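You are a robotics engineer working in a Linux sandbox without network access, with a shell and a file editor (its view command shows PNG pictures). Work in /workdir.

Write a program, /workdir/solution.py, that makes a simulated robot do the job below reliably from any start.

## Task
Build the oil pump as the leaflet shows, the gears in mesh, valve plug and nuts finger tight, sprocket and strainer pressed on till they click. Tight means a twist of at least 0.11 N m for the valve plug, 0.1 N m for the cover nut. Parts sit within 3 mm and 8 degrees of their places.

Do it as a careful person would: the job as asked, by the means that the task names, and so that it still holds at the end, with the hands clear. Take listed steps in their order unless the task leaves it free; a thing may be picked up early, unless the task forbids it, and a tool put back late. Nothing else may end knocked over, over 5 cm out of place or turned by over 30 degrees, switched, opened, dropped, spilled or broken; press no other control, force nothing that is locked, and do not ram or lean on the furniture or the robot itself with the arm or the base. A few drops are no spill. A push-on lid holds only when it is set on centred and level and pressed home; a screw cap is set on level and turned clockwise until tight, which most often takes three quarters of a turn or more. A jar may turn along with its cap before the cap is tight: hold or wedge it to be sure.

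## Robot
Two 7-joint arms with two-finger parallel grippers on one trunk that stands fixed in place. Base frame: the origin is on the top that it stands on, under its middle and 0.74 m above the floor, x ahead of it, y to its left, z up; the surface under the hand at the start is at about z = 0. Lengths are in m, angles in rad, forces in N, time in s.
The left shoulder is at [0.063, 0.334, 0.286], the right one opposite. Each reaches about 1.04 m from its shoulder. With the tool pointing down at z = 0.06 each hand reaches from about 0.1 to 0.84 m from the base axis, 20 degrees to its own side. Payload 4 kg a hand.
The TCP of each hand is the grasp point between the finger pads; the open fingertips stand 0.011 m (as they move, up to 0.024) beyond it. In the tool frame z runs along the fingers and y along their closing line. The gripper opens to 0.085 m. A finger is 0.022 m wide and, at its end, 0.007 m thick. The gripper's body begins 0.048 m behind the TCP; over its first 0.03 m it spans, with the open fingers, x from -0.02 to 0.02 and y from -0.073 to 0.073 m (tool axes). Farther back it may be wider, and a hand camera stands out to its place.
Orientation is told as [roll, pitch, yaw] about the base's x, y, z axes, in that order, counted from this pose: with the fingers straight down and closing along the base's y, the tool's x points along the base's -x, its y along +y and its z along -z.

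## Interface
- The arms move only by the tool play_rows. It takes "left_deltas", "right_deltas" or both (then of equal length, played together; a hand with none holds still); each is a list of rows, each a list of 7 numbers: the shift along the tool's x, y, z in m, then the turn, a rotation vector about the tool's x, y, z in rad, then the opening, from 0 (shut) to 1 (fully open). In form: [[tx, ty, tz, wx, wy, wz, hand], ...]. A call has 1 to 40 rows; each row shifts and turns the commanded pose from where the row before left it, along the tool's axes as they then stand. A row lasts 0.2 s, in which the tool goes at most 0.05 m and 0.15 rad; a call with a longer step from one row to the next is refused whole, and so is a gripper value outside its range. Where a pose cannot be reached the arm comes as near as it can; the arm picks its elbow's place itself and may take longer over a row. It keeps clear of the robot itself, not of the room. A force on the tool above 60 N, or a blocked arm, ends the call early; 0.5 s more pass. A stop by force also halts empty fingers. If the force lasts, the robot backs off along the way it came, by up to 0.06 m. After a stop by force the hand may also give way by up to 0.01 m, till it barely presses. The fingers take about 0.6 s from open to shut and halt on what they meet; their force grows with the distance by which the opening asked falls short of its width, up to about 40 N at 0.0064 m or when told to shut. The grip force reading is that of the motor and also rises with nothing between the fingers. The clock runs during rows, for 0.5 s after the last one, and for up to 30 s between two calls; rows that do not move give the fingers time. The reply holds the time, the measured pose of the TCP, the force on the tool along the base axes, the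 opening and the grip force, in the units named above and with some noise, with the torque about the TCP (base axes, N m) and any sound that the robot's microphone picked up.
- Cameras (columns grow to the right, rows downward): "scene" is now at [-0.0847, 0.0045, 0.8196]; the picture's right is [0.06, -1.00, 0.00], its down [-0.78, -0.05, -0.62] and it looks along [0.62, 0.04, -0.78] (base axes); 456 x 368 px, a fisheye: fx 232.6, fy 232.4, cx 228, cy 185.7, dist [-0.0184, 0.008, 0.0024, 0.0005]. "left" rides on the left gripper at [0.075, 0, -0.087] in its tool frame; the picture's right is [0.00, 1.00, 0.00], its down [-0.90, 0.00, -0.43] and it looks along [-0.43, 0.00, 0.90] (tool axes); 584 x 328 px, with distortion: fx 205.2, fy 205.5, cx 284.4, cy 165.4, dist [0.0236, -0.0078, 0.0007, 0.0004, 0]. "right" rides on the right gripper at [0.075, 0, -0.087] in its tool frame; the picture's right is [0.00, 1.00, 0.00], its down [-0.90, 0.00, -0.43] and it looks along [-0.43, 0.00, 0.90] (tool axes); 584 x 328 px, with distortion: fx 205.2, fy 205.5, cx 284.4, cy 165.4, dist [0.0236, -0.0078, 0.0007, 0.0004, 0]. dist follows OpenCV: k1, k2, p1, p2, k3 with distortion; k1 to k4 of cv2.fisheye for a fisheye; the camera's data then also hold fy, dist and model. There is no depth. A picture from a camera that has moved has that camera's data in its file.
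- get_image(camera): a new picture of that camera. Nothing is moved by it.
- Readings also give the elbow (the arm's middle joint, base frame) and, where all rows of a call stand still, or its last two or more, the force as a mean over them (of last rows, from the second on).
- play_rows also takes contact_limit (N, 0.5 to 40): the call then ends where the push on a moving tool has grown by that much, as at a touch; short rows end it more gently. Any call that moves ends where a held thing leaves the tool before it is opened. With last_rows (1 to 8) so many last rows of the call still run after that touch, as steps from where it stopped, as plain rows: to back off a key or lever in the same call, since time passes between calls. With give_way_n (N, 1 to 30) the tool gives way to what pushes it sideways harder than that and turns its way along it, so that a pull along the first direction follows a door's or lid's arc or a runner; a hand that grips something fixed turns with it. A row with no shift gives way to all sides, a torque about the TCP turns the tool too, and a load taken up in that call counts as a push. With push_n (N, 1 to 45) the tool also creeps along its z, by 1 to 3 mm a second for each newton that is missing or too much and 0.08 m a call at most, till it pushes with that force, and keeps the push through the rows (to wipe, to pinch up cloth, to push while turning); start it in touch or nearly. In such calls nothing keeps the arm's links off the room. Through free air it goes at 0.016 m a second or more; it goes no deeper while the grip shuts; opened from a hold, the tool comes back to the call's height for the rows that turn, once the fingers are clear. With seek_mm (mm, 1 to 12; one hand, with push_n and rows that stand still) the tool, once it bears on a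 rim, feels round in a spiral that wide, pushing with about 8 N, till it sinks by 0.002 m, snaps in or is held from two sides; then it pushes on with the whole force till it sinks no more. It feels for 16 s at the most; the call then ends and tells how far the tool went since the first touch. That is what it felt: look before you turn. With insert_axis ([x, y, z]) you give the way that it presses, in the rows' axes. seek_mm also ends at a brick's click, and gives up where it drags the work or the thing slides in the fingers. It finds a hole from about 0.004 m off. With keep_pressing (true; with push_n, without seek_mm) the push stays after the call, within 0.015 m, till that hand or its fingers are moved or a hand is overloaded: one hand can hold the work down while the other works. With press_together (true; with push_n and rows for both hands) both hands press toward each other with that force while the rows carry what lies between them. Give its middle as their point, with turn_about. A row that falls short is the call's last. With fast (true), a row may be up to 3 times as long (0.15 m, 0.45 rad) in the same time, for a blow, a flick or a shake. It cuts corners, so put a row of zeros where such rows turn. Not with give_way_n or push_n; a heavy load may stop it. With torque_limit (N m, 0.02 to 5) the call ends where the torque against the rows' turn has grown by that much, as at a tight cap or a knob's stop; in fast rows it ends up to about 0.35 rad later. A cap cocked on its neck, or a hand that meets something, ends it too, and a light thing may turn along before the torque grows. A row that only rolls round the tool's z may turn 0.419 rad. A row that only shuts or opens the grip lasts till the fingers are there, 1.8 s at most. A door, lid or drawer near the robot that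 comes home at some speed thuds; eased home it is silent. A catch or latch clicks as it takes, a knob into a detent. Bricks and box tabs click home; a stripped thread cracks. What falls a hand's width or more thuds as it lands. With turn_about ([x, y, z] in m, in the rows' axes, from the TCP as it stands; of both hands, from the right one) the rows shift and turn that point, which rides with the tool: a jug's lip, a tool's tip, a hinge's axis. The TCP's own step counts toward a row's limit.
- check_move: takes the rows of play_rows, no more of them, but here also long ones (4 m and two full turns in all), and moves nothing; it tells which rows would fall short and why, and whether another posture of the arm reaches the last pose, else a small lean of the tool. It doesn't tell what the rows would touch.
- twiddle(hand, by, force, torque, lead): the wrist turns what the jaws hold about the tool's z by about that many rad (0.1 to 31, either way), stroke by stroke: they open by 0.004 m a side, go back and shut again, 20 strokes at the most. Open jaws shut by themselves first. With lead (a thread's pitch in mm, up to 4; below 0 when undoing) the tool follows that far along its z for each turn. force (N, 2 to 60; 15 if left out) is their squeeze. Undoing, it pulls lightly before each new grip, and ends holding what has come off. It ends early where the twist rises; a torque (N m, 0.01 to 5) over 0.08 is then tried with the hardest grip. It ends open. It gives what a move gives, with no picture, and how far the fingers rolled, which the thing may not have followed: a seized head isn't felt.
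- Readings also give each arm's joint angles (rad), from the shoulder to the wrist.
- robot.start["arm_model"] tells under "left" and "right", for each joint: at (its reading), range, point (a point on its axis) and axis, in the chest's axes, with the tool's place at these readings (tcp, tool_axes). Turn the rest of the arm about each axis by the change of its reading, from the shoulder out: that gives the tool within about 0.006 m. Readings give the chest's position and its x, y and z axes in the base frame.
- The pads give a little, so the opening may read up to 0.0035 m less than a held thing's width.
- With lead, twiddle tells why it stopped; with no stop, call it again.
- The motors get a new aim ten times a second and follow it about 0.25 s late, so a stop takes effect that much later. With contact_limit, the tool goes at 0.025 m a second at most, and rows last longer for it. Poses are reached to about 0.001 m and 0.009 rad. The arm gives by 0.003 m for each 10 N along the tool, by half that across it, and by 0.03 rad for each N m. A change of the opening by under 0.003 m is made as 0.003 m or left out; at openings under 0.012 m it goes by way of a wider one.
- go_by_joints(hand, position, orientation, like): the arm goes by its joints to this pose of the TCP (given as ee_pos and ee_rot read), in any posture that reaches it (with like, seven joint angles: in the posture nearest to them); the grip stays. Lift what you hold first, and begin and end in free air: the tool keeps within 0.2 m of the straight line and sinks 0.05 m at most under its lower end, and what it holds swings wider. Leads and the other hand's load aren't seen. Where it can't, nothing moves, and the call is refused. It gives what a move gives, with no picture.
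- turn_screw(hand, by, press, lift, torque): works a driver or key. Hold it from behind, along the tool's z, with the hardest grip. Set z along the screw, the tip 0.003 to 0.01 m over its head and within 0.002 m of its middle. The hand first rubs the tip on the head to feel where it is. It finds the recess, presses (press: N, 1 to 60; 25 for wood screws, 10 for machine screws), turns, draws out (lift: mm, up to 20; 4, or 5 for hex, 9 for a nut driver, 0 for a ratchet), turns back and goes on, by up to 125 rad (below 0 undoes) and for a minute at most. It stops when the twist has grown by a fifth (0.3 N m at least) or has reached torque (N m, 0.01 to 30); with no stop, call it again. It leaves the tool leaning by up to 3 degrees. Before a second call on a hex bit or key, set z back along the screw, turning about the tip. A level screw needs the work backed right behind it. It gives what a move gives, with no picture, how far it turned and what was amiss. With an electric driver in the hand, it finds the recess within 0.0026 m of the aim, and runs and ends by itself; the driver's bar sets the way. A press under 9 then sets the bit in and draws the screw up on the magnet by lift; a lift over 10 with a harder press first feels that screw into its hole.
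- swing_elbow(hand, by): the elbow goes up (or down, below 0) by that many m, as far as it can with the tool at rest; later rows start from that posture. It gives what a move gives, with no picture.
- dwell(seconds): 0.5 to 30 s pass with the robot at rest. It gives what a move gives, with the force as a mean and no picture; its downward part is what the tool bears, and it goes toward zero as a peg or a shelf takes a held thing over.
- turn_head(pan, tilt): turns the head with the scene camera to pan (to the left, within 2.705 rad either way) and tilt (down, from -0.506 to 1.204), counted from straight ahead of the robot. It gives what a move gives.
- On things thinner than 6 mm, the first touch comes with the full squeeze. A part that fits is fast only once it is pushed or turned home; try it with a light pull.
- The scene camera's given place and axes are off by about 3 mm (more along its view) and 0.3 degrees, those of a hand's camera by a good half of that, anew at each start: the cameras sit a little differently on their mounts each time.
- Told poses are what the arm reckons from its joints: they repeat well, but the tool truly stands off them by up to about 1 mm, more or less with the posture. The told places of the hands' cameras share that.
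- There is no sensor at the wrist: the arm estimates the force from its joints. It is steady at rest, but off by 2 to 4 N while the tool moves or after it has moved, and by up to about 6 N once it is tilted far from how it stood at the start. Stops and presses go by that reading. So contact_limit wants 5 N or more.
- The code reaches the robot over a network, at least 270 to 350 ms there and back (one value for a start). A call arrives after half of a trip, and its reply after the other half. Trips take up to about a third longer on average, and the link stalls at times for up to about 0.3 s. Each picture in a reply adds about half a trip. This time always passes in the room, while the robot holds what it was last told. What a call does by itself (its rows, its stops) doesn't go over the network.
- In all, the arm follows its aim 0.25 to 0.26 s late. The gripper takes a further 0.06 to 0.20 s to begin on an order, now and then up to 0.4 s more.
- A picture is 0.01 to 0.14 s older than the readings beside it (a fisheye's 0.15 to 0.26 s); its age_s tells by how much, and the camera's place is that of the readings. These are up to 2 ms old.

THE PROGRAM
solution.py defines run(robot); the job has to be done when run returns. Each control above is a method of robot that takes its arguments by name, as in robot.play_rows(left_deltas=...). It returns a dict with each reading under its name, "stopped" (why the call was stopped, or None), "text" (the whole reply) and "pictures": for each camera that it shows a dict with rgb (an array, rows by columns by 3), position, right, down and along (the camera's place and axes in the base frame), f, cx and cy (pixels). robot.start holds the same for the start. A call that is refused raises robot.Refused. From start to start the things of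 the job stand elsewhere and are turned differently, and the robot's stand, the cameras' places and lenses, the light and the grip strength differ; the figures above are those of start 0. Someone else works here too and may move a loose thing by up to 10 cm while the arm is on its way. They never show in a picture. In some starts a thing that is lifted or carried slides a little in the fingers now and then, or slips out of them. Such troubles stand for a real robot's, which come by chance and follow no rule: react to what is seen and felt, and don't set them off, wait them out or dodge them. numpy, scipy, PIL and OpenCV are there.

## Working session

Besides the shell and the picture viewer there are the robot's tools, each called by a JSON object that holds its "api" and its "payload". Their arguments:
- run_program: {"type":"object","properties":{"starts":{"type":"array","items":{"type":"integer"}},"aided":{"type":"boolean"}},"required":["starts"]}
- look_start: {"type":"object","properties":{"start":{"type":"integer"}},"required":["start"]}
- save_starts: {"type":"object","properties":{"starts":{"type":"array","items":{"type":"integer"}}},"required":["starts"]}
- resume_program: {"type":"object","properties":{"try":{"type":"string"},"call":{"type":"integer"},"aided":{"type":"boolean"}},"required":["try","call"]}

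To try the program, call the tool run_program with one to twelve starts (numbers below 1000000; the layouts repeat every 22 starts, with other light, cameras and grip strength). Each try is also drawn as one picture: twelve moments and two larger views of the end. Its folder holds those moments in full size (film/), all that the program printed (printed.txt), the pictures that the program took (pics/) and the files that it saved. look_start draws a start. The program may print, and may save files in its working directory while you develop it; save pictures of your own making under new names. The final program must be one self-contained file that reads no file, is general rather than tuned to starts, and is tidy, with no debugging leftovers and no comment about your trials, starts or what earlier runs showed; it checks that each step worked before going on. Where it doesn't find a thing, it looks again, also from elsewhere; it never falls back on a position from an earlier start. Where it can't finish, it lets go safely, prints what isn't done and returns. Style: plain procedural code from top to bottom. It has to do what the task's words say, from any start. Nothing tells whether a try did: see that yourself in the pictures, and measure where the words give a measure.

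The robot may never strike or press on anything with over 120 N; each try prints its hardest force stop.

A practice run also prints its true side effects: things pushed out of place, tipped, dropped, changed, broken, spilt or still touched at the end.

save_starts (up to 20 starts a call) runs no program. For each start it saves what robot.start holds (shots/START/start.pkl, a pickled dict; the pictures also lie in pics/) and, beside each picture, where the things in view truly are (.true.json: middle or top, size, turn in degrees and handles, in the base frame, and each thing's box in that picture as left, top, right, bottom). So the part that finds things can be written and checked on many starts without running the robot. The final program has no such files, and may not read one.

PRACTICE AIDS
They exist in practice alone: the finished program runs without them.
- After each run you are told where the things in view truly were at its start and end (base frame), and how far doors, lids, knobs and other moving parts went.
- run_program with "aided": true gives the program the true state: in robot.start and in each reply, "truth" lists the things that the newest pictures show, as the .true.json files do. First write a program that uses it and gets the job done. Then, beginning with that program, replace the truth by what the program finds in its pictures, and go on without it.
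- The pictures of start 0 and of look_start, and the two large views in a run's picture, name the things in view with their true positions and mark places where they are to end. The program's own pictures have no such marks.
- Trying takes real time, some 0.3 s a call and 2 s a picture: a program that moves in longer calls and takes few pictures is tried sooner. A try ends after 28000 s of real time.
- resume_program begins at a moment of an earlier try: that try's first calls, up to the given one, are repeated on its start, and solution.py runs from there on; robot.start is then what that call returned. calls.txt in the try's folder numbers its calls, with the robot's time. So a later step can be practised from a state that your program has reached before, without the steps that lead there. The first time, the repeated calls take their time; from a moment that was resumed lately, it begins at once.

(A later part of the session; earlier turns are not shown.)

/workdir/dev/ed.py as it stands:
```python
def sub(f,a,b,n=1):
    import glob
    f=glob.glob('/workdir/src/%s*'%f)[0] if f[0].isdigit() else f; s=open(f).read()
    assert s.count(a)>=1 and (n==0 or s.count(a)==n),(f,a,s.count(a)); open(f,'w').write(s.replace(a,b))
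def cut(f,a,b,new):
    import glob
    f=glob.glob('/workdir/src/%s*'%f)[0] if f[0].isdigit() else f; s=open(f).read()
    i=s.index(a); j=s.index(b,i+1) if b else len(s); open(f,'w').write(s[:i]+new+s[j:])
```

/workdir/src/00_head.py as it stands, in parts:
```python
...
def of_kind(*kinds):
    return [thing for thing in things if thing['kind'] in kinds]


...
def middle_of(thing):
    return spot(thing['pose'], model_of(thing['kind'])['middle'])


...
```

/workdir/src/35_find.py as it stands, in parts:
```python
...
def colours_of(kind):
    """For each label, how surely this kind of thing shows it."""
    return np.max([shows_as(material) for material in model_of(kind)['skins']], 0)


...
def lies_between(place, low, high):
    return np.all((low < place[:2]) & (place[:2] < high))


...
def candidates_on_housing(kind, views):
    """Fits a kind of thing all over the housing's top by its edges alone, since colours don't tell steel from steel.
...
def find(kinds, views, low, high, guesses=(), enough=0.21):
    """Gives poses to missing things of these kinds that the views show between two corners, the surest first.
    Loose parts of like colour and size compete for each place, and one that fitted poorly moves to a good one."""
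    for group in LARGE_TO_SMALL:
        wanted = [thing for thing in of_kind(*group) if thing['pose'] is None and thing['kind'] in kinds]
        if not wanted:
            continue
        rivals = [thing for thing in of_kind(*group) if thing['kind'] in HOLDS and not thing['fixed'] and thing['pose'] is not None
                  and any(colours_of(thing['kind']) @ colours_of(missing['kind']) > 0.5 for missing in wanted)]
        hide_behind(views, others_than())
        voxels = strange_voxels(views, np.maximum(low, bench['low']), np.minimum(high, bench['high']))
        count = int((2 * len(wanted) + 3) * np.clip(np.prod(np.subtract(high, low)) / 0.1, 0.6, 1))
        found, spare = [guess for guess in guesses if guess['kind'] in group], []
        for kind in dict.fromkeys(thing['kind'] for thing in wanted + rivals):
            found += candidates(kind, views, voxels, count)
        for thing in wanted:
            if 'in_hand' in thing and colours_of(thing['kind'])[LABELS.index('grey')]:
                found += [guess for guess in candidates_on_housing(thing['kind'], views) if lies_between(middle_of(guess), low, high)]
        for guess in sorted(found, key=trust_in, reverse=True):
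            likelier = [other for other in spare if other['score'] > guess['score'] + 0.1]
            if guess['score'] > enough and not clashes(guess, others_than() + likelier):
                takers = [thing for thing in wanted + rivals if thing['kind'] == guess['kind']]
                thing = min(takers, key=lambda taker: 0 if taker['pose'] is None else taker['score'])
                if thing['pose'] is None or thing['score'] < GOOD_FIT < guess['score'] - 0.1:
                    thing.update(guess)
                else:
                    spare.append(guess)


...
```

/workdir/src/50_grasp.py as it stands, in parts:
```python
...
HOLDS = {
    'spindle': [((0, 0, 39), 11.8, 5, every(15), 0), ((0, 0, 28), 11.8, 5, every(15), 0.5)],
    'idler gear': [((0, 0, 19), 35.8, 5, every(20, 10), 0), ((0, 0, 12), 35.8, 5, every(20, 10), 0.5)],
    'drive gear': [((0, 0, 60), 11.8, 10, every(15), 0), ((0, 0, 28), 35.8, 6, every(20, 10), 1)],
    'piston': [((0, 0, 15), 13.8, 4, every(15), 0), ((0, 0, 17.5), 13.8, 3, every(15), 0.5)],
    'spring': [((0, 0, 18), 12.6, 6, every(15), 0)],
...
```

```bash
cd /workdir; cat src/45_look.py
```

```text
# ---------------------------------------------------------------- looking around

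# Where the TCP stands off a place that is looked at, along the tool's x and y.
STANDS = ((-0.01, 0.075), (-0.01, -0.075), (-0.085, 0))


def scene_toward(pan):
    ask('turn_head', pan=float(pan), tilt=1.0)
    ask('dwell', seconds=0.5)
    return bot['robot'].get_image(camera='scene')['pictures']['scene']


def find_bench(scene):
    """Notes the corners of the bench's mat; turns the head if this picture doesn't show it."""
    corners = mat_corners(scene)
    for pan in (0, -0.5, 0.5):
        if corners is None:
            corners = mat_corners(scene_toward(pan))
    if corners is None:
        raise Stuck("the bench's mat isn't in sight")
    bench['low'], bench['high'] = corners


def sweep_line():
    """How far ahead of the robot the hands pass to see the whole bench."""
    return max(0.3, bench['low'][0] + 0.34)


def sweep(ahead):
    """Pictures from a row of places across the bench, so far ahead of the robot."""
    views = []
    for hand in sorted(HANDS, key=bot['parked'].get):
        for offset in np.linspace(0.45, -0.03, 6):
            goal = shift([ahead, bench_middle() + SIDES[hand] * offset, 0.185]) @ about_z(SIDES[hand] * np.pi / 2) @ DOWNWARD
            if arm_spare(hand, goal)[1] > 0 and path_room(hand, goal[None]) > 0.01:
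                set_gap(hand, FULL_GAP)
                travel(hand, goal)
                views.append(picture(hand))
    return views


def circle_pump(pump):
    """Pictures of the pump from each hand, turned three ways."""
    views = []
    for hand in sorted(HANDS, key=bot['parked'].get):
        way = pump['pose'][:3, 3] - SHOULDERS[hand]
        for turn in (-1.4, 0, 1.4):
            goal = shift(pump['pose'][:3, 3] + 0.145 * UP) @ about_z(np.arctan2(way[1], way[0]) + np.pi + turn) @ DOWNWARD
            if arm_spare(hand, goal)[1] > 0 and path_room(hand, goal[None]) > 0.01:
                travel(hand, goal)
                views.append(picture(hand))
    return views


def settle_pump(pump, views):
    """Finds the pump's exact pose, trying it either way round, and with it how the hands' cameras sit."""
    hide_behind(views, others_than(pump))
    near = views_on(views, pump['pose'][:3, 3], 12)
    variants = (shift([[x, 0, 0] for x in (-0.008, 0, 0.008)])[:, None] @ about_z(every(180))).reshape(-1, 4, 4)
    for _ in range(2):
        poses, scores = fit_poses(model_of('pump'), near, pump['pose'] @ variants, (5, 4, 3, 2, 1.5, 1), 1200, FLAT)
        pump['pose'] = poses[scores.argmax()]
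        for hand in HANDS:
            calibrate(hand, pump['pose'], [view for view in near if view['hand'] == hand])
        for view in views:
            mount_camera(view)
    pump['pose'] = fit_poses(model_of('pump'), near, pump['pose'][None], (2, 1.5, 1, 1), 1200, FLAT)[0][0]


def survey():
    """Finds the bench and everything on it, and how the hands' cameras sit."""
    for hand in HANDS[::-1]:
        park(hand)
    find_bench(scene_toward(np.arctan2(bench_middle(), 0.45)))
    views = sweep(sweep_line())
    find_leaflet(of_kind('leaflet')[0], views)
    pump = of_kind('pump')[0]
    for ahead in (None, 0.22, 0.38):
        views += sweep(ahead) if ahead else []
        find(['pump'], views, bench['low'], bench['high'], enough=0.15)
        if pump['pose'] is not None:
            break
    else:
        raise Stuck("the pump's housing isn't in sight")
    views += circle_pump(pump)
    settle_pump(pump, views)
    find(SHAPES, views, bench['low'], bench['high'])


def look(place, hand=None, distance=0.095, stands=STANDS, leans=(0, 0.5, -0.5)):
    """Pictures of a place from well-spread directions, by this hand if it can take them."""
    offsets = shift([[x, y, -distance] for x, y in stands])
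    turns = about_z(every(30))[:, None, None] @ about_y(np.array(leans))[:, None]
    tools = (shift(place) @ turns @ DOWNWARD @ offsets).reshape(-1, 4, 4)
    tools[:, 2, 3] += np.maximum(0.088 - room_to_bench(tools, gripper_boxes(FULL_GAP, FULL_GAP))[0], 0)
    tools = np.r_[tools, shift(0.04 * UP) @ tools]
    room = room_at(tools, 0, FULL_GAP, points_of(others_than(), place, 0.45, 0.06)) - 0.01
    rays = (tools @ CAMERA)[:, :3, 3] - place
    extra = 8 * np.linalg.norm(rays, axis=1) + 4 * (1 + tools[:, 2, 2])
    sight_lines = place + np.linspace(0.06, 1, 60)[:, None, None] * rays
    for other in of_kind('pump', 'column'):
        model = model_of(other['kind'])
        extra += 2 * filled(model, model['core'], carry(inverse(other['pose']), sight_lines)).any(0)
    effort = {name: np.sort(price(name, tools, room) + extra)[len(tools) // 40] for name in HANDS}
    hand = min(HANDS, key=lambda name: effort[name] + 0.4 * bot['parked'][name] - 0.8 * (name == hand))
    views = []
    for _ in range(len(stands) + 3):
        costs = price(hand, tools, room) + extra
        if not bot['parked'][hand]:
            costs += 0.25 * np.abs(joints_for(hand, tools)[0] - reading(hand, 'joint angles')).max(1)
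        k = costs.argmin()
        if len(views) == len(stands) or costs[k] == np.inf:
            break
        try:
            travel(hand, tools[k])
        except Setback:
            extra[np.abs(tools - tools[k]).max((1, 2)) < 0.3] = np.inf
            continue
        set_gap(hand, FULL_GAP)
        views.append(picture(hand))
        apart = np.linalg.norm(unit(rays) - unit(rays[k]), axis=1)
        extra += np.where(apart < 0.1, np.inf, 5 * np.maximum(0.6 - apart, 0))
    return views


def inspect(place, hand=None, distance=0.095, target=None):
    """Takes a close look at a place and brings the poses of the loose things around it up to date."""
    views = look(place, hand, distance, STANDS * 2 if place[2] > 0.015 and over_housing(place[None])[0] else STANDS)
    guesses = []
    for thing in others_than():
        if not thing['fixed'] and np.linalg.norm(middle_of(thing)[:2] - place[:2]) < 0.07 + model_of(thing['kind'])['size'] / 2:
            hide_behind(views, others_than(thing))
            near = views_on(views, middle_of(thing), 3)
            if len(near) > 1 or (near and thing is target):
                guesses.append((thing, judge(thing['kind'], thing['pose'][None], near, others_than(thing))))
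    for thing, guess in guesses:
        if thing is target or guess['score'] < 0.55 * min(thing['score'], 0.5):
            thing.update(pose=None, last=middle_of(thing) * [1, 1, 0])
        elif thing['kind'] in HOLDS and guess['score'] > thing['score']:
            thing.update(guess)
    reach = distance + 0.02
    find(SHAPES, views, place[:2] - reach, place[:2] + reach, [guess for thing, guess in guesses if thing['pose'] is None])
    return views


def loose(kind):
    return [thing for thing in of_kind(kind) if not thing['fixed'] and thing['pose'] is not None]


def is_doubtful(thing):
    """Whether a find fits so poorly, or has eluded the fingers so often, that it may be something else. The whole bench
    is then searched once for a better one."""
    misses = sum(np.linalg.norm(failed[:3, 3] - middle_of(thing)) < 0.05 for hand in HANDS for failed in bot['failures'][hand])
    guess = dict(kind=thing['kind'], pose=thing['pose'], score=max(thing['score'] * 0.85 ** misses, 0.22))
    if guess['score'] > GOOD_FIT or doubts_on(guess):
        return False
    bot['doubted'].append(guess)
    views = sweep(sweep_line())
    thing['pose'] = None
    find([thing['kind']], views, bench['low'], bench['high'], [guess])
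    return True


def searches(kind):
    """Looks for a missing part, a step at a time: around where it last was, on the housing if it has been carried,
    all over the bench, and close to what could hide it."""
    pump = of_kind('pump')[0]['pose']
    for thing in of_kind(kind):
        if thing['pose'] is None and thing.get('last') is not None:
            yield inspect(np.r_[np.clip(thing.pop('last')[:2], bench['low'] + 0.1, bench['high'] - 0.1), 0.0], distance=0.17)
        if thing['pose'] is None and 'in_hand' in thing:
            yield inspect(spot(pump, 0.055 * UP))
    for ahead in (sweep_line(), 0.2, bench['low'][0] + 0.48):
        views = sweep(ahead)
        for _ in range(3):
            yield find(SHAPES, views, bench['low'], bench['high'])
    places = [spot(pump, [x, y, 0.01]) for x in (-0.08, 0.08) for y in (-0.05, 0.05)]
    places += [middle_of(thing) for thing in others_than() if not thing['fixed'] and model_of(thing['kind'])['size'] > 0.1]
    places += [spot(of_kind('leaflet')[0]['pose'], [-0.15, y, 0.01]) for y in (-0.15, 0, 0.15)]
    places += [thing['pose'][:3, 3] + [x, y, 0] for thing in of_kind('column') for x, y in ((-0.02, 0.09), (-0.02, -0.09))]
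    for place in places:
        if lies_between(place, bench['low'], bench['high']):
            yield inspect(place)


def confirm(thing):
    """Looks closely at an unsure find, and at any other that turns up in its stead. Places that prove empty are noted."""
    for _ in range(3):
        if thing['pose'] is None or thing['score'] > 0.45 or doubts_on(thing):
            return
        guess = dict(kind=thing['kind'], pose=thing['pose'], score=0.2)
        inspect(middle_of(guess), target=thing)
        if thing['pose'] is not None and np.linalg.norm(middle_of(thing) - middle_of(guess)) < 0.03:
            return
        bot['doubted'].append(guess)


def hunt(kind):
    """Finds a missing part. One that fits poorly even from close by is only taken if no better one turns up."""
    poor = []
    for _ in searches(kind):
        for thing in loose(kind):
            confirm(thing)
        if any(trust_in(thing) > GOOD_FIT for thing in loose(kind)):
            return
        for thing in loose(kind):
            poor.append(dict(kind=kind, pose=thing['pose'], score=trust_in(thing)))
            bot['doubted'].append(poor[-1])
            thing['pose'] = None
    if not poor:
        raise Stuck(f"the {kind} can't be found")
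    next(thing for thing in of_kind(kind) if thing['pose'] is None).update(max(poor, key=trust_in))
```

```bash
cd /workdir; python3 - <<'E'
exec(open('dev/ed.py').read())
sub('35',"""        rivals = [thing for thing in of_kind(*group) if thing['kind'] in HOLDS and not thing['fixed'] and thing['pose'] is not None
                  and any(colours_of(thing['kind']) @ colours_of(missing['kind']) > 0.5 for missing in wanted)]
""","""        placed = [thing for thing in of_kind(*group) if thing['pose'] is not None and not thing['fixed']]
        rivals = [thing for thing in placed if thing['kind'] in HOLDS
                  and any(colours_of(thing['kind']) @ colours_of(missing['kind']) > 0.5 for missing in wanted)]
""")
sub('35',"""                found += [guess for guess in candidates_on_housing(thing['kind'], views) if lies_between(middle_of(guess), low, high)]
""","""                on_housing = candidates_on_housing(thing['kind'], views)
                found += [guess for guess in on_housing if lies_between(middle_of(guess), low, high)]
""")
E
awk 'length>130{print FILENAME": "FNR": "length}' src/*.py; cat src/10_shapes.py src/20_models.py src/25_arm.py
```

```text
# ---------------------------------------------------------------- shapes of the things (mm)

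def circle(diameter, x=0.0, y=0.0, corners=48):
    a = np.arange(corners) * 2 * np.pi / corners
    return np.stack([x + diameter / 2 * np.cos(a), y + diameter / 2 * np.sin(a)], 1)


def hexagon(across_flats, x=0.0, y=0.0):
    return circle(across_flats / np.cos(np.pi / 6), x, y, 6)


def slab(length, width, corner=0.1, x=0.0, y=0.0):
    a = np.linspace(0, np.pi / 2, 7 if corner > 1 else 2)
    arcs = []
    for k, (sx, sy) in enumerate(((1, 1), (-1, 1), (-1, -1), (1, -1))):
        arcs.append(np.stack([x + sx * (length / 2 - corner) + corner * np.cos(a + k * np.pi / 2),
                              y + sy * (width / 2 - corner) + corner * np.sin(a + k * np.pi / 2)], 1))
    return np.concatenate(arcs)


def toothed(teeth, flank):
    """Outline of a wheel; flank lists (radius, half thickness) from a tooth's root to its tip."""
    r, half = np.array(flank, float).T
    r, a = np.r_[r, r[::-1]], np.r_[-np.arcsin(half / r), np.arcsin(half / r)[::-1]]
    a = (a + np.arange(teeth)[:, None] * 2 * np.pi / teeth).ravel()
    return np.tile(r, teeth)[:, None] * np.stack([np.cos(a), np.sin(a)], 1)


def solid(outline, low, high, colour, foot=1.0):
    """An outline drawn up from low to high, scaled by foot at its low end; colour None cuts a hole."""
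    return dict(outline=outline, low=low, high=high, colour=colour, foot=foot)


# How surely each material shows as each colour label.
LOOKS = {
    None: {},
    'steel': dict(grey=1, black=0.7),
    'mirror': dict(grey=1, black=1, dim=0.6),
    'black': dict(black=1, grey=0.6, dim=0.3),
    'plate': dict(plate=1),
    'blue': dict(blue=1, plate=0.2),
    'wood': dict(wood=1),
    'brass': dict(brass=1),
    'red': dict(red=1),
    'print': dict(plate=1, grey=1, black=0.7),
    'paper': dict(grey=1, black=1, plate=1, blue=1, wood=1, brass=1, red=1, dim=1),
}
STUDS = [(sx * 38.0, sy * 29.0) for sx in (-1, 1) for sy in (-1, 1)]
AXLE = 15.5
INLET, VALVE = -92.0, 82.0
GEAR = toothed(9, [(11.2, 2.3), (14.2, 2.45), (16.5, 1.7), (18.4, 0.6)])

# For each kind of thing: how many times it repeats around its axis, and its solids.
SHAPES = {
    'pump': (1, [solid(slab(250, 124, 8, -4), 0, 10, 'plate'), solid(slab(91, 73, 7), 10, 48, 'steel'),
                 solid(slab(97.5, 79.5, 9), 48, 52.5, 'steel'), solid(slab(160, 20, 0.1, -5), 10, 31, 'steel'),
                 solid(circle(30, INLET), 10, 41, 'steel'), solid(circle(28, VALVE), 10, 67, 'steel'),
                 solid(slab(42, 11, y=-51), 9, 10, 'print')]
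             + [solid(circle(7.6, *s), 52.5, 70.5, 'steel') for s in STUDS]
             + [solid(hexagon(10, sx * 111 - 4, sy * 48), 10, 16, 'steel') for sx in (-1, 1) for sy in (-1, 1)]
             + [solid(circle(39.6, s * AXLE), 28.5, 52.5, None) for s in (-1, 1)]
             + [solid(circle(12.2, s * AXLE), 14, 28.5, None) for s in (-1, 1)]
             + [solid(circle(16.4, INLET), 20, 41, None), solid(circle(15, VALVE), 14, 67, None)]),
    'spindle': (48, [solid(circle(11.8), 0.5, 44.3, 'mirror')]),
    'idler gear': (9, [solid(GEAR, 0, 24, 'mirror'), solid(circle(12.6), 0, 24, None)]),
    'drive gear': (9, [solid(circle(11.8), 0, 11.5, 'mirror'), solid(GEAR, 11.5, 35.5, 'mirror'),
                       solid(circle(11.8), 35.5, 73.5, 'mirror')]),
    'piston': (48, [solid(circle(13.8), 1, 19.5, 'brass'), solid(circle(6.5), 19.5, 24, 'brass')]),
    'spring': (48, [solid(circle(12.4), 0.5, 23.5, 'blue'), solid(circle(8.6), 0.5, 23.5, None)]),
    'plug': (6, [solid(circle(13.8), 0.5, 8.5, 'brass'), solid(circle(22.5), 8.5, 10, 'brass'),
                 solid(hexagon(18.5), 10, 21.3, 'brass')]),
    'gasket': (2, [solid(slab(98, 80, 9), 0, 2, 'red')] + [solid(circle(8.6, *s), 0, 2, None) for s in STUDS]
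               + [solid(circle(40.4, s * AXLE), 0, 2, None) for s in (-1, 1)]),
    'cover': (1, [solid(slab(97.5, 79.5, 9), 0, 9.5, 'steel'), solid(circle(26, -AXLE), 9.5, 21.5, 'steel'),
                  solid(circle(18, AXLE), 9.5, 13.5, 'steel'), solid(circle(12.7, -AXLE), 0, 21.5, None)]
              + [solid(circle(9.5, *s), 0, 9.5, None) for s in STUDS]),
    'nut': (6, [solid(circle(16.6), 0, 2.5, 'brass'), solid(hexagon(12.9), 2.5, 10, 'brass'), solid(circle(8.5), 0, 10, None)]),
    'sprocket': (16, [solid(toothed(16, [(20.5, 3.2), (24.8, 0.5)]), 2.5, 7, 'black'), solid(circle(23.8), 0, 19, 'black')]),
    'strainer': (48, [solid(circle(15.8), 0, 11.3, 'black'), solid(circle(21), 11.3, 13, 'black'),
                      solid(circle(17.4), 13, 37, 'black'), solid(circle(47.8), 37, 47.5, 'black', 0.38),
                      solid(circle(47.8), 47.5, 57.8, 'black')]),
    'gear block': (1, [solid(slab(210, 64, 3), 0, 16, 'wood')]
                   + [solid(circle(d, x), 2, 16, None) for d, x in ((13.5, -84), (13.5, 12), (18.5, 79))]),
    'valve block': (1, [solid(slab(210, 76, 3), 0, 12, 'wood'), solid(circle(5.5, 37, -14), 12, 24, 'wood')]
                    + [solid(circle(d, x, -14), 4, 12, None) for d, x in ((19.5, -10), (15.5, 85))]),
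    'column': (48, [solid(circle(102), 0, 430, 'paper')]),
    'leaflet': (2, [solid(slab(297, 420), 0, 2, 'paper')]),
    'rest': (2, [solid(slab(66, 92), 0, 5.5, 'wood')] + [solid(slab(10, 92, 0.1, s * 26), 5.5, 16.3, 'wood') for s in (-1, 1)]),
}


# ---------------------------------------------------------------- models made from the shapes

def filled(model, grid, points):
    """The values of a voxel grid at these points."""
    cell = ((points - model['corner']) / model['cell']).astype(np.int32)
    return grid[tuple(np.clip(cell[..., i], 0, grid.shape[i] - 1) for i in range(3))]


def solid_edges(piece, spacing):
    """Samples along a solid's rims and upright edges, with the normals of the two faces that meet there."""
    top = np.c_[piece['outline'], np.full(len(piece['outline']), piece['high'])] / 1000
    low = np.c_[piece['outline'] * piece['foot'], np.full(len(top), piece['low'])] / 1000
    ahead = np.roll(top, -1, 0) - top
    side = unit(np.cross(ahead, top - low)) * (1 if piece['colour'] else -1)
    length = np.linalg.norm(ahead, axis=1)
    milestones = np.r_[0, np.cumsum(length)]
    stations = np.arange(spacing / 2, milestones[-1], spacing)
    i = np.searchsorted(milestones, stations) - 1
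    share = ((stations - milestones[i]) / length[i])[:, None]
    rows = []
    for rim, cap in ((low, -UP), (top, UP)):
        points = rim[i] + share * (np.roll(rim, -1, 0) - rim)[i]
        rows.append(np.stack([points, unit(ahead)[i], side[i], np.tile(cap, (len(i), 1))], 1))
    height = (piece['high'] - piece['low']) / 1000
    for z in np.arange(spacing / 2, height, spacing) / height:
        rows.append(np.stack([low + z * (top - low), unit(top - low), side, np.roll(side, 1, 0)], 1))
    return np.concatenate(rows)


@functools.cache
def model_of(kind):
    """Voxels, surface points and edge samples of a kind of thing, in its own frame (m)."""
    fold, pieces = SHAPES[kind]
    reach = np.concatenate([p['outline'] for p in pieces])
    low = np.r_[reach.min(0), min(p['low'] for p in pieces)] / 1000
    high = np.r_[reach.max(0), max(p['high'] for p in pieces)] / 1000
    size = np.linalg.norm(high - low)
    cell = 0.0005 if size < 0.14 else 0.001
    corner = low - 3 * cell
    grid = np.zeros(np.round((high - corner) / cell).astype(int)[[2, 0, 1]] + 3, np.uint8)
    for piece in pieces:
        paint = list(LOOKS).index(piece['colour'])
        z0, z1 = (round((piece[end] / 1000 - corner[2]) / cell) for end in ('low', 'high'))
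        for z in range(z0, z1):
            scale = 1 + (piece['foot'] - 1) * (z1 - z - 0.5) / (z1 - z0)
            outline = ((piece['outline'] * scale / 1000 - corner[:2]) / cell - 0.5)[:, ::-1]
            cv2.fillPoly(grid[z], [np.round(outline * 16).astype(np.int32)], paint, shift=4)
    body = grid.transpose(1, 2, 0) > 0
    core = ndimage.binary_erosion(body)
    model = dict(kind=kind, fold=fold, corner=corner, cell=cell, size=size, middle=(low + high) / 2, height=high[2],
                 core=core, body=body, outlines={})
    edges = [solid_edges(p, np.clip(size / 60, 0.0007, 0.002)) for p in pieces]
    owner = np.concatenate([np.full(len(e), k) for k, e in enumerate(edges)])
    edges = np.concatenate(edges)
    point, tangent, first, second = edges.transpose(1, 0, 2)
    blunt = (first * second).sum(1) > 0.9
    wings = [np.where(blunt[:, None], first, np.cross(tangent, first)), np.cross(tangent, second)]
    quarters = np.stack([a * wings[0] + b * wings[1] for a in (-1, 1) for b in (-1, 1)], 1)
    inside = filled(model, body, point[:, None] + 1.6 * cell * quarters)
    count = inside.sum(1)
    outward = (quarters * np.where(inside, -1, 1)[..., None]).sum(1)
    for normal in (first, second):
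        normal *= np.sign((normal * outward).sum(1))[:, None]
    real = np.where(blunt, count == 2, count % 2 == 1)
    model['edges'], model['owner'], model['hollow'] = edges[real], owner[real], count[real] == 3
    skin = (np.argwhere(body & ~core) + 0.5) * cell + corner
    outer_first = skin[np.argsort(-np.linalg.norm(skin - model['middle'], axis=1))]
    for name, points, spacing in (('skin', skin, 2 * cell), ('hull', outer_first, 0.003)):
        model[name] = points[np.unique(np.floor((points - corner) / spacing) @ [1, 1e3, 1e6], return_index=True)[1]]
    paints = filled(model, grid.transpose(1, 2, 0), model['skin'])
    model['skins'] = {list(LOOKS)[paint]: model['skin'][paints == paint] for paint in np.unique(paints)}
    bulk = (2 * np.argwhere(body[::2, ::2, ::2]) + 0.5) * cell + corner
    model['balance'], model['bulk'] = bulk.mean(0), bulk[np.random.default_rng(0).integers(len(bulk), size=400)]
    return model


def in_sight(model, points, eye):
    """Which of a model's points the model itself doesn't hide from eye."""
    steps = np.arange(3 * model['cell'], min(model['size'], 0.13), 1.7 * model['cell'])
    rays = points[:, None] + unit(eye - points)[:, None] * steps[:, None]
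    return ~filled(model, model['core'], rays).any(1)


def visible_edges(model, eye, count):
    """So many edge samples seen from eye: rows of point, tangent, weight and sample number."""
    point, tangent, first, second = model['edges'].transpose(1, 0, 2)
    facing = [((eye - point) * normal).sum(1) > 0 for normal in (first, second)]
    contour = (facing[0] != facing[1]) & ~model['hollow']
    crease = facing[0] & facing[1] & ((first * second).sum(1) < 0.6)
    length = np.linalg.norm(np.cross(tangent, unit(eye - point)), axis=1)
    keep = np.flatnonzero((contour | crease) & (length > 0.15))
    keep = keep[np.random.default_rng(0).permutation(len(keep))[:3 * count]]
    keep = np.resize(np.r_[keep[in_sight(model, point[keep], eye)], keep[:1]], count)
    weight = np.where(contour[keep], 1.0, 0.6) * length[keep]
    return np.c_[point[keep], tangent[keep], weight, keep].astype(np.float32)


def outlines_for(model, eyes, count):
    """Edge samples for many eye positions; those for like directions are worked out once."""
    pitch = 2 * np.pi / model['fold']
    spin = np.round(np.arctan2(eyes[:, 1], eyes[:, 0]) / pitch) * pitch
    spin = about_z(spin)[:, :3, :3].astype(np.float32)
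    offset = np.einsum('hij,hi->hj', spin, eyes) - model['middle']
    fine = 6 if count < 100 else 16
    keys = np.c_[np.round(unit(offset) * fine), np.round(np.log(np.linalg.norm(offset, axis=1)) * fine / 4)].astype(int)
    rows = []
    for key in map(tuple, keys.tolist()):
        if (key, count) not in model['outlines']:
            eye = model['middle'] + unit(np.array(key[:3], float)) * np.exp(key[3] * 4 / fine)
            model['outlines'][key, count] = visible_edges(model, eye, count)
        rows.append(model['outlines'][key, count])
    rows = np.array(rows)
    back = spin.transpose(0, 2, 1)
    return rows[..., :3] @ back, rows[..., 3:6] @ back, rows[..., 6]


# ---------------------------------------------------------------- the arms and grippers

SHOULDERS = {'left': np.array([0.06, 0.33, 0.286]), 'right': np.array([0.06, -0.33, 0.286])}
SIDES = {'left': 1, 'right': -1}
UPPER_ARM, FOREARM, WRIST = 0.4208, 0.3144, 0.3095
UNBENT = np.zeros(7)
FULL_GAP = 0.085
DOWNWARD = about_y(np.pi)
CAMERA = shift([0.075, 0, -0.087]) @ about_y(-0.4452) @ about_z(np.pi / 2)


def fingertip(gap):
    """How far the fingertips stand beyond the TCP at this opening."""
    return np.sqrt(0.0567 ** 2 - (0.0372 - (FULL_GAP - gap) / 2) ** 2) - 0.0318


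def gripper_boxes(narrow, wide):
    """Low and high corners of boxes that hold one half of the gripper as it opens from narrow to wide."""
    inner, outer, far, near = narrow / 2, wide / 2, fingertip(narrow), fingertip(wide)
    return np.array([[[-0.011, inner, near - 0.038], [0.011, outer + 0.007, far]],
                     [[-0.009, inner, near - 0.042], [0.009, outer + 0.0135, far - 0.006]],
                     [[-0.014, inner + 0.002, near - 0.056], [0.014, outer + 0.034, far - 0.041]],
                     [[-0.020, inner + 0.002, -0.060], [0.020, outer / 2 + 0.056, far - 0.054]],
                     [[-0.020, -0.010, -0.097], [0.020, outer / 4 + 0.067, -0.048]],
                     [[-0.058, -0.010, -0.180], [0.099, 0.024, -0.083]],
                     [[-0.042, -0.010, -0.360], [0.042, 0.044, -0.083]]])


def box_corners(boxes):
    picks = np.indices((2, 2, 2)).reshape(3, -1).T
    return boxes[:, picks, [0, 1, 2]]


def joints_for(hand, tools, like=UNBENT):
    """Joint angles, elbow up, for these tool poses, and how far each posture is from its nearest limit (rad).
    The wrist is turned as it would be after a short move from the posture like."""
    side = SIDES[hand]
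    wrist = spot(tools, [0, 0, -WRIST]) - SHOULDERS[hand]
    heading, distance = np.arctan2(wrist[..., 1], wrist[..., 0]), np.linalg.norm(wrist, axis=-1)
    bend = np.arccos(np.clip((distance ** 2 - UPPER_ARM ** 2 - FOREARM ** 2) / (2 * UPPER_ARM * FOREARM), -1, 1))
    lean = np.arccos(wrist[..., 2] / distance) - np.arctan2(FOREARM * np.sin(bend), UPPER_ARM + FOREARM * np.cos(bend))
    rest = inverse(about_z(heading) @ about_y(lean + bend)) @ tools @ about_z(np.pi)
    k = np.where(rest[..., 0, 2] * np.cos(like[..., 4]) + rest[..., 1, 2] * np.sin(side * like[..., 4]) >= 0, 1, -1)
    angles = np.stack([-side * heading, lean, 0 * lean, bend, side * np.arctan2(k * rest[..., 1, 2], k * rest[..., 0, 2]),
                       k * tilt_of(rest), side * np.arctan2(k * rest[..., 2, 1], -k * rest[..., 2, 0])], -1)
    angles = like + (angles - like + np.pi) % (2 * np.pi) - np.pi
    spare = np.minimum(np.array([2.9, 2.1, 1, 2.5, 3, 2.0, 3.0]) - np.abs(angles), 1).min(-1)
    return angles, np.minimum(spare, bend - 0.25)


def arm_at(hand, angles):
    """Elbow, wrist and tool pose at these joint angles."""
    side, q = SIDES[hand], np.moveaxis(np.asarray(angles, float), -1, 0)
    elbow = shift(SHOULDERS[hand]) @ about_z(-side * q[0]) @ about_y(q[1]) @ shift(UPPER_ARM * UP)
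    wrist = elbow @ about_z(side * q[2]) @ about_y(q[3]) @ shift(FOREARM * UP)
    tool = wrist @ about_z(side * q[4]) @ about_y(q[5]) @ about_z(side * q[6] + np.pi) @ shift(WRIST * UP)
    return elbow[..., :3, 3], wrist[..., :3, 3], tool
```

```bash
cd /workdir; sed -n 1,153p src/30_vision.py; cat src/50_grasp.py
```

```text
# ---------------------------------------------------------------- pictures and fits

DIRECTIONS = 8

# Each colour against the mat's: the logarithms of red over green, blue over green and green, and their spreads.
COLOURS = {
    'mat': ((0.0, 0.0, -0.1), (0.05, 0.05, 0.45)),
    'grey': ((0.29, 0.17, 0.0), (0.07, 0.06, 0.6)),
    'black': ((0.27, 0.19, -1.15), (0.1, 0.1, 0.4)),
    'plate': ((0.08, 0.46, -0.45), (0.07, 0.07, 0.4)),
    'blue': ((-0.08, 0.78, -0.9), (0.1, 0.18, 0.55)),
    'wood': ((0.57, -0.25, -0.05), (0.07, 0.08, 0.45)),
    'brass': ((0.32, -0.4, -0.2), (0.1, 0.28, 0.5)),
    'red': ((1.2, -0.08, -0.65), (0.17, 0.08, 0.35)),
}
LABELS = list(COLOURS) + ['dim', 'unknown']


def label_colours(rgb):
    """Each pixel's place in LABELS. Mirroring steel shows as a dim patch of the ground's own colour."""
    soft = cv2.GaussianBlur(rgb, (0, 0), 0.7) + 12
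    green = (soft[..., 1] > 1.08 * soft[..., 0]) & (soft[..., 1] > 1.1 * soft[..., 2])
    if green.sum() > 3000:
        bot['mat'] = np.median(soft[green], 0)
    level = np.log(soft / bot['mat'])
    tone = level - level[..., 1:2] * np.float32([1, 0, 1])
    labels = np.argmin([(((tone[..., [0, 2, 1]] - np.float32(mean)) / np.float32(spread)) ** 2).sum(-1) + 2 * np.log(spread).sum()
                        for mean, spread in COLOURS.values()], 0).astype(np.uint8)
    ground = (labels == LABELS.index('mat')) | (labels == LABELS.index('plate'))
    labels[ground & (soft[..., 1] < 0.82 * cv2.medianBlur(soft[..., 1].clip(0, 255).astype(np.uint8), 41))] = LABELS.index('dim')
    return labels


def prepare(taken, hand, gap):
    """A picture without its distortion, with its edge points and, for each direction, the nearest of them."""
    f, centre = taken['f'], np.array([taken['cx'], taken['cy']])
    height, width = taken['rgb'].shape[:2]
    lens = np.array([[f, 0, centre[0]], [0, taken['fy'], centre[1]], [0, 0, 1]])
    ideal = np.array([[f, 0, centre[0]], [0, f, centre[1]], [0, 0, 1]])
    maps = cv2.initUndistortRectifyMap(lens, np.array(taken['dist'], float), None, ideal, (width, height), cv2.CV_32FC1)
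    rgb = cv2.remap(taken['rgb'].astype(np.float32), *maps, cv2.INTER_CUBIC, borderMode=cv2.BORDER_REPLICATE).clip(0, 255)
    soft = cv2.GaussianBlur(rgb, (0, 0), 0.6)
    gx, gy = (cv2.Scharr(soft, -1, *d, scale=1 / 32) for d in ((1, 0), (0, 1)))
    xx, yy, xy = (gx * gx).sum(2), (gy * gy).sum(2), (gx * gy).sum(2)
    angle = 0.5 * np.arctan2(2 * xy, xx - yy)
    steep = np.sqrt(np.hypot(xx - yy, 2 * xy))
    nx, ny = np.cos(angle), np.sin(angle)
    u, v = np.meshgrid(np.arange(width, dtype=np.float32), np.arange(height, dtype=np.float32))
    before, after = (cv2.remap(steep, u + s * nx, v + s * ny, cv2.INTER_LINEAR) for s in (-1, 1))
    floor = 2.5 * np.median(steep) + 0.012 * soft.mean(2)
    ridge = (steep > before) & (steep >= after) & (steep > floor)
    offset = 0.5 * (after - before)[ridge] / (2 * steep - before - after)[ridge]
    strength = 1 - (floor / steep.clip(1e-6))[ridge] ** 2 * 0.8
    points = np.c_[u[ridge] + offset * nx[ridge], v[ridge] + offset * ny[ridge], strength]
    nearest = np.zeros((DIRECTIONS, height, width), np.uint16)
    for k in range(DIRECTIONS):
        chosen = ridge & (np.cos(2 * (angle - k * np.pi / DIRECTIONS)) > np.cos(0.8))
        labels = cv2.distanceTransformWithLabels((~chosen).astype(np.uint8), cv2.DIST_L2, 5, labelType=cv2.DIST_LABEL_PIXEL)[1]
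        nearest[k] = np.r_[0, np.flatnonzero(chosen[ridge])][labels]
    axes = Rotation.from_matrix(np.array([taken['right'], taken['down'], taken['along']], float).T)
    told = shift(taken['position'] - np.mean(bot['bias'][hand], 0)) @ turned(axes.as_rotvec())
    view = dict(hand=hand, told=told, tool=told @ inverse(CAMERA), rgb=rgb.astype(np.uint8), f=f, centre=centre,
                labels=label_colours(rgb), points=points.astype(np.float32), nearest=nearest,
                fingers=np.full((height, width), 9, np.float16))
    mount_camera(view)
    for corners in box_corners(gripper_boxes(gap, gap)[:4]):
        for side in (1, -1):
            uv = project(view, carry(view['tool'], corners * [1, side, 1]))[0]
            mask = cv2.fillConvexPoly(np.zeros((height, width), np.uint8), cv2.convexHull(np.rint(uv).astype(np.int32)), 1)
            view['fingers'][cv2.dilate(mask, np.ones((3, 3), np.uint8)) > 0] = 0
    view['fingers'][int(0.86 * height):] = 0
    view['depth'] = view['fingers']
    return view


def mount_camera(view):
    """Corrects a view's told camera pose by how that camera has been found to sit on its mount."""
    error = bot['mount'][view['hand']]
    pose = view['told'] @ shift(error[:3]) @ turned(error[3:])
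    view['eye'], view['axes'] = pose[:3, 3], pose[:3, :3]


def project(view, points):
    """Pixels and depths of points in the base frame."""
    local = (points - view['eye']) @ view['axes']
    depth = np.maximum(local[..., 2], 0.01)
    return view['centre'] + view['f'] * local[..., :2] / depth[..., None], depth


def pixel_of(view, uv):
    height, width = view['fingers'].shape
    column, row = np.rint(uv[..., 0]), np.rint(uv[..., 1])
    inside = (column > 1) & (column < width - 2) & (row > 1) & (row < height - 2)
    return row.clip(0, height - 1).astype(np.int32), column.clip(0, width - 1).astype(np.int32), inside


def depth_of(view, pose, skin, cell):
    """How far a surface is from the camera at each pixel."""
    uv, depth = project(view, carry(pose, skin))
    row, column, inside = pixel_of(view, uv)
    image = np.full(view['fingers'].shape, 9, np.float32)
    np.minimum.at(image, (row[inside], column[inside]), depth[inside].astype(np.float32))
    size = 5 if inside.any() and cell / np.median(depth[inside]) > 0.006 else 3
    return cv2.erode(image, np.ones((size, size), np.uint8))


def shows_as(material):
    return np.array([LOOKS[material].get(label, 0) for label in LABELS], np.float32)


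def hide_behind(views, others):
    """Notes in each view what the fingers and these other things cover, and which colours they don't account for."""
    for view in views:
        view['depth'], view['fresh'] = view['fingers'].astype(np.float32), view['labels'].copy()
        pixels = np.indices(view['depth'].shape)[::-1].transpose(1, 2, 0)
        rays = np.dstack([(pixels - view['centre']) / view['f'], np.ones(view['depth'].shape)]) @ view['axes'].T
        ground = view['eye'][:2] + rays[..., :2] * view['eye'][2] / np.maximum(-rays[..., 2:], 1e-3)
        known = ((ground < bench['low'] + 0.015) | (ground > bench['high'] - 0.015)).any(2) & (view['labels'] > 0)
        for other in others:
            model = model_of(other['kind'])
            for material, skin in model['skins'].items():
                depth = depth_of(view, other['pose'], skin, model['cell'])
                view['depth'] = np.minimum(view['depth'], depth)
                wide, slim = (morph(np.uint8(depth < 9), np.ones((5, 5), np.uint8)) > 0 for morph in (cv2.dilate, cv2.erode))
                blends = ('dim', 'brass') if material in ('wood', 'red') else ('dim',)
                known |= wide & (shows_as(material) > 0.5)[view['labels']]
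                known |= wide & ~slim & np.isin(LABELS, blends)[view['labels']]
        view['fresh'][known] = LABELS.index('unknown')


def match_edges(view, points, tangents, pivot):
    """For edge samples: the miss across the edge and the distance to the nearest like edge point (px), that point's
    strength, whether the sample can be seen, and how the miss changes as the thing shifts and turns about pivot."""
    axes = view['axes'].astype(np.float32)
    local = (points - view['eye'].astype(np.float32)) @ axes
    depth = np.maximum(local[..., 2:], 0.01)
    uv = view['centre'].astype(np.float32) + view['f'] * local[..., :2] / depth
    plane = np.cross(local, tangents @ axes)
    plane /= np.hypot(plane[..., :1], plane[..., 1:2]) + 1e-9
    row, column, inside = pixel_of(view, uv)
    direction = np.rint(np.arctan2(plane[..., 1], plane[..., 0]) * (DIRECTIONS / np.pi)).astype(np.int32) % DIRECTIONS
    found = view['points'][view['nearest'][direction, row, column]]
    gap = found[..., :2] - uv
    miss = gap[..., 0] * plane[..., 0] + gap[..., 1] * plane[..., 1]
    along = np.abs(gap[..., 0] * plane[..., 1] - gap[..., 1] * plane[..., 0])
    distance = np.hypot(miss, np.maximum(along - 0.7, 0))
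    seen = inside & (depth[..., 0] < view['depth'][row, column] + 0.005)
    push = (plane * (view['f'] / depth)) @ axes.T
    return miss, distance, found[..., 2], seen, np.concatenate([push, np.cross(points - pivot, push)], -1)




# ---------------------------------------------------------------- planning grips

# Ways to hold a part (mm): the point on it between the pads, its width there, how far the fingertips reach past
# that point, the turns about the part's axis at which the pads bear, and a penalty.
HOLDS = {
    'spindle': [((0, 0, 39), 11.8, 5, every(15), 0), ((0, 0, 28), 11.8, 5, every(15), 0.5)],
    'idler gear': [((0, 0, 19), 35.8, 5, every(20, 10), 0), ((0, 0, 12), 35.8, 5, every(20, 10), 0.5)],
    'drive gear': [((0, 0, 60), 11.8, 10, every(15), 0), ((0, 0, 28), 35.8, 6, every(20, 10), 1)],
    'piston': [((0, 0, 15), 13.8, 4, every(15), 0), ((0, 0, 17.5), 13.8, 3, every(15), 0.5)],
    'spring': [((0, 0, 18), 12.6, 6, every(15), 0)],
    'plug': [((0, 0, 16), 18.5, 4.5, every(60), 0), ((0, 0, 17.5), 20, 3, every(15), 0.6), ((0, 0, 9.2), 22.5, 3, every(15), 1)],
    'gasket': [((x, 0, 1), 80, past, every(180), abs(x) / 40 + 0.4 * (6 - past))
               for x in (0, -8, 8, -16, 16) for past in (6, 4, -0.5)],
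    'cover': [((x, 0, 5), 79.5, 3, every(180), abs(x) / 20) for x in (0, -12, 12)]
             + [((-AXLE, 0, 17.5), 26, 3.5, every(15), 0.8)],
    'nut': [((0, 0, 6.5), 13, 3.5, every(60), 0), ((0, 0, 7), 14, 3, every(15), 0.6), ((0, 0, 1), 17, 3, every(15), 1)],
    'sprocket': [((0, 0, 14), 23.8, 5.5, every(15), 0), ((0, 0, 4.7), 49, 3, every(22.5), 1.5)],
    'strainer': [((0, 0, 52.5), 47.8, 7, every(10), 0), ((0, 0, 25), 17.4, 4, every(15), 1.5)],
}
PAD_SPOTS = ((3, 0), (3, 6), (3, -6), (2.5, 7.5), (2.5, -7.5))
LEADS = {'plug': 1.5, 'nut': 1.25}
SQUAT = ('idler gear', 'gasket', 'cover', 'nut', 'sprocket')
RODS = ('spindle', 'piston', 'spring')
STRAINER_REST = 1.24


def grip_styles(kind, leans):
    """Tool poses in the part's frame, the cheapest first: for each hold, lean and place on the pads, one for each turn."""
    styles = []
    for point, width, past, spins, penalty in HOLDS[kind]:
        corners = [corner for corner in PAD_SPOTS if corner[0] <= past and corner != (past, 0) and kind != 'gasket']
        for lean in leans:
            for reach, across in [(past, 0)] + corners:
                grips = (shift(np.array(point) / 1000) @ about_z(spins) @ about_y(lean) @ DOWNWARD
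                         @ shift([across / 1000, 0, reach / 1000 - fingertip(width / 1000)]))
                styles.append(dict(grips=grips, width=width / 1000, round=len(spins) >= 24 and not any(point[:2]),
                                   cost=penalty + 0.1 * (past - reach) + 0.1 * abs(across) + 1.5 * abs(lean)))
    return sorted(styles, key=lambda style: style['cost'])


def end_styles(kind):
    """Grips on the two ends of a rod, for when it has rolled up against something."""
    model = model_of(kind)
    width = np.ptp(model['edges'][:, 0, 2])
    turns = (about_z(every(15))[:, None] @ turned([np.pi / 2, 0, 0]) @ about_z(every(180))).reshape(-1, 4, 4)
    return [dict(grips=shift(model['middle']) @ turns @ shift([across / 1000, 0, reach / 1000 - fingertip(width)]),
                 width=width, round=True, cost=1 + 0.1 * abs(across)) for reach, across in PAD_SPOTS if kind in RODS]


def pick_options(thing, style, points):
    """Tool poses for one style of grip on a thing where it lies, with the opening to come in with and the room left."""
    level = np.arctan2(thing['pose'][2, 1], thing['pose'][2, 0]) if style['round'] else 0
    tools = thing['pose'] @ about_z(level) @ style['grips']
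    gaps = np.minimum(style['width'] + np.array([0.014, 0.007, 0.0045]), FULL_GAP)
    rooms = np.full((3, len(tools)), -1.0)
    steep = tools[:, 2, 2] < -0.45
    own = gripper_boxes(style['width'], gaps[0])
    if steep.any() and room_to_points(style['grips'][:1], own, model_of(thing['kind'])['hull'])[0] > -0.0008:
        for k, most in enumerate((1, 0.003, 0.0012)):
            rooms[k, steep] = np.minimum(room_at(tools[steep], style['width'], gaps[k], points), most)
    return tools, gaps[rooms.argmax(0)], rooms.max(0)


def release_room(tools, width, points):
    return room_at(shift(0.003 * UP) @ tools, width, min(width + 0.008, FULL_GAP), points)


def plan_direct(thing, goals):
    """The cheapest grip by which one arm can both take a thing and bring it to one of the goals, or None."""
    here = points_of(others_than(thing), middle_of(thing), 0.3)
    there = points_of(others_than(thing), goals[0, :3, 3], 0.2, 0.025)
    styles = grip_styles(thing['kind'], (0, 0.2, -0.2, 0.4, -0.4, 0.6, -0.6, 0.8, -0.8))
    best = dict(cost=np.inf)
    for style in styles[:1] if thing['kind'] in LEADS else styles:
        if style['cost'] + 0.3 > best['cost']:
            break
        tools, gaps, rooms = pick_options(thing, style, here)
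        if rooms.max() <= 0:
            continue
        alike = model_of(thing['kind'])['fold'] > 2
        ends = (goals @ style['grips'][0] if alike else goals[:, None] @ style['grips']).reshape(-1, 4, 4)
        end_rooms = release_room(ends, style['width'], there)
        for hand in HANDS:
            placing = price(hand, ends, end_rooms).reshape(len(goals), -1).min(0)
            costs = price(hand, tools, rooms) + placing + style['cost'] + 0.3 * bot['parked'][hand]
            k = costs.argmin()
            if costs[k] < best['cost']:
                grip = inverse(thing['pose']) @ tools[k]
                best = dict(style, cost=costs[k], hand=hand, pose=thing['pose'], grip=grip, gap=gaps[k])
    return best if best['cost'] < np.inf else None


def free_spots(thing):
    """Places on the mat with room around them that both arms reach, the best first."""
    x, y = np.meshgrid(np.arange(bench['low'][0] + 0.1, of_kind('leaflet')[0]['pose'][0, 3] - 0.1, 0.01),
                       np.arange(bench['low'][1] + 0.1, bench['high'][1] - 0.12, 0.01))
    places = np.c_[x.ravel(), y.ravel()]
    points = points_of(others_than(thing), np.zeros(2), 2)
    room = cKDTree(points[points[:, 2] < 0.03, :2]).query(places)[0] - model_of(thing['kind'])['size'] / 2
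    reach = np.array([np.linalg.norm(places - SHOULDERS[hand][:2], axis=1) for hand in HANDS])
    worth = np.minimum(room, 0.06) - 0.5 * np.maximum(0.27 - reach.min(0), 0) - 0.1 * np.maximum(reach.max(0) - 0.62, 0)
    worth -= 0.02 * np.abs(reach[0] - reach[1]) + (room < 0)
    chosen = []
    for k in np.argsort(-worth):
        if all(np.linalg.norm(places[k] - other) > 0.1 for other in chosen):
            chosen.append(places[k])
            if len(chosen) == 4:
                return np.c_[chosen, np.zeros(4)]


def raising_price(thing, poses, points):
    """What it costs to reach the top end of a part that lies in these poses, as is needed to stand it up."""
    tops = spot(poses, model_of(thing['kind'])['height'] * UP) * [1, 1, 0] + 0.03 * UP
    tools = shift(tops) @ about_z(np.arctan2(poses[:, 1, 2], poses[:, 0, 2])) @ about_y(0.8) @ DOWNWARD
    room = room_at(tools, 0.01, 0.05, points)
    return np.minimum(np.min([price(hand, tools, room) for hand in HANDS], 0), 3)


def plan_set_down(hand, thing, in_hand, width, places, on_side):
    """The cheapest pose in which a thing held like this can be left on the mat, and its cost."""
    kind, grip = thing['kind'], inverse(in_hand)
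    angles = [STRAINER_REST] if kind == 'strainer' else [np.pi / 2] if on_side else np.arange(5) * 0.25 if kind in SQUAT else [0]
    best = None, np.inf
    for angle in angles:
        tilt = angle * unit(grip[:3, 1 if abs(grip[2, 1]) < 0.7 else 0] * [1, 1, 0])
        pose = min(turned(tilt), turned(-tilt), key=lambda option: (option @ grip)[2, 2])
        foot = foot_of(kind, pose)
        drop = max(0.0015 - room_to_bench(pose @ grip, gripper_boxes(width, min(width + 0.008, FULL_GAP)))[0] + foot, 0.0)
        penalty = 150 * drop + 3 * (angle - angles[0]) + 1 + (pose @ grip)[2, 2]
        if (pose @ grip)[2, 2] > -0.45 or drop > (0.016 if kind in SQUAT or on_side else 0.002):
            continue
        pose = shift((drop - foot) * UP - spot(pose, model_of(kind)['middle']) * [1, 1, 0]) @ pose
        for rank, place in enumerate(places):
            if penalty + 0.15 * rank + 0.2 < best[1]:
                options, points = shift(place) @ about_z(every(20)) @ pose, points_of(others_than(thing), place, 0.3)
                costs = price(hand, options @ grip, release_room(options @ grip, width, points))
                costs += 2 * raising_price(thing, options, points) if angle > 1.1 else 0
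                best = min(best, (options[costs.argmin()], costs.min() + penalty + 0.15 * rank), key=lambda option: option[1])
    return best


def plan_shift(thing, ignored=None):
    """The cheapest grip by which a thing can be moved to a free place and stood up there, or else laid down; or None."""
    here = points_of(others_than(thing, ignored), middle_of(thing), 0.3)
    places, poses, picks = free_spots(thing), [thing['pose']], []
    if thing['kind'] in TWO_FACED and abs(thing['pose'][2, 2]) < 0.5:
        poses.append(other_way_up(thing['kind'], thing['pose']))
    styles = grip_styles(thing['kind'], np.arange(-10, 11) * 0.25) + end_styles(thing['kind'])
    for pose, style in itertools.product(poses, styles):
        tools, gaps, rooms = pick_options(dict(thing, pose=pose), style, here)
        for hand in HANDS if rooms.max() > 0 else ():
            costs = price(hand, tools, rooms) + style['cost'] + 1 + tools[:, 2, 2] + 0.3 * bot['parked'][hand]
            k = costs.argmin()
            picks.append(dict(style, cost=costs[k], hand=hand, pose=pose, grip=inverse(pose) @ tools[k], gap=gaps[k]))
    picks = sorted((pick for pick in picks if pick['cost'] < np.inf), key=lambda option: option['cost'])
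    for on_side in (False, True):
        best, tried = dict(cost=np.inf), 0
        for pick in picks:
            if pick['cost'] + 0.2 < best['cost'] and tried < 8:
                cost = pick['cost'] + plan_set_down(pick['hand'], thing, inverse(pick['grip']), pick['width'], places, on_side)[1]
                best, tried = dict(pick, cost=cost) if cost < best['cost'] else best, tried + (cost < np.inf)
        if best['cost'] < np.inf:
            return best
    return None


def plan_drag(thing):
    """How a fingertip can be set on a thing's top, and the shift that draws it into the open; or None."""
    hull = carry(thing['pose'], model_of(thing['kind'])['hull'])
    top = np.r_[hull[hull[:, 2] > hull[:, 2].max() - 0.002, :2].mean(0), hull[:, 2].max()]
    points = points_of(others_than(thing), top, 0.25, top[2] - 0.02)
    tree = cKDTree(points[points[:, 2] > hull[:, 2].min() + 0.002])
    ways = 0.022 * about_z(every(15))[:, :3, 0]
    way = max(ways, key=lambda option: sum(np.log(tree.query(hull + k * option)[0].min()) for k in (0.2, 0.4, 0.7, 1)))
    touches = [(0, x) for x in (0, 0.005, -0.005, 0.009, -0.009)]
    touches += [(side * lean, side * 0.011) for lean in (0.25, 0.5) for side in (1, -1)]
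    best = dict(cost=np.inf)
    for gap in (0, 0.025, 0.045, 0.07):
        tips = np.array([about_y(lean) @ DOWNWARD @ shift([x, side * (gap / 2 + y), -fingertip(gap)])
                         for lean, x in touches for side in (1, -1) for y in (0.001, 0.005)])
        tools = (shift(top) @ about_z(every(15))[:, None] @ tips).reshape(-1, 4, 4)
        room = np.ones(len(tools))
        for share in (0, 0.5, 1):
            room[room > 0] = np.minimum(room[room > 0], room_at(shift(share * way) @ tools[room > 0], gap, gap, points))
        for hand in HANDS:
            costs = price(hand, tools, room) + 1 + tools[:, 2, 2] + 0.3 * bot['parked'][hand]
            if costs.min() < best['cost']:
                best = dict(cost=costs.min(), hand=hand, tool=tools[costs.argmin()], gap=gap, way=way)
    return best if best['cost'] < np.inf else None


def neighbours_of(thing):
    """The loose parts close to a thing, the nearest first."""
    tree = cKDTree(carry(thing['pose'], model_of(thing['kind'])['hull']))
    others = [other for other in others_than(thing) if other['kind'] in HOLDS and not other['fixed']]
    gaps = [tree.query(carry(other['pose'], model_of(other['kind'])['hull']))[0].min() for other in others]
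    return [others[k] for k in np.argsort(gaps) if gaps[k] < 0.05]


def load_on(thing):
    """A loose part that would be lifted along with a thing, or None."""
    for other in neighbours_of(thing):
        lifted = shift(np.outer(np.arange(1, 8) * 0.004, UP)) @ thing['pose']
        if middle_of(other)[2] > middle_of(thing)[2] - 0.01 and max(overlap(thing['kind'], p, [other]) for p in lifted) > 0.015:
            return other
    return None
```

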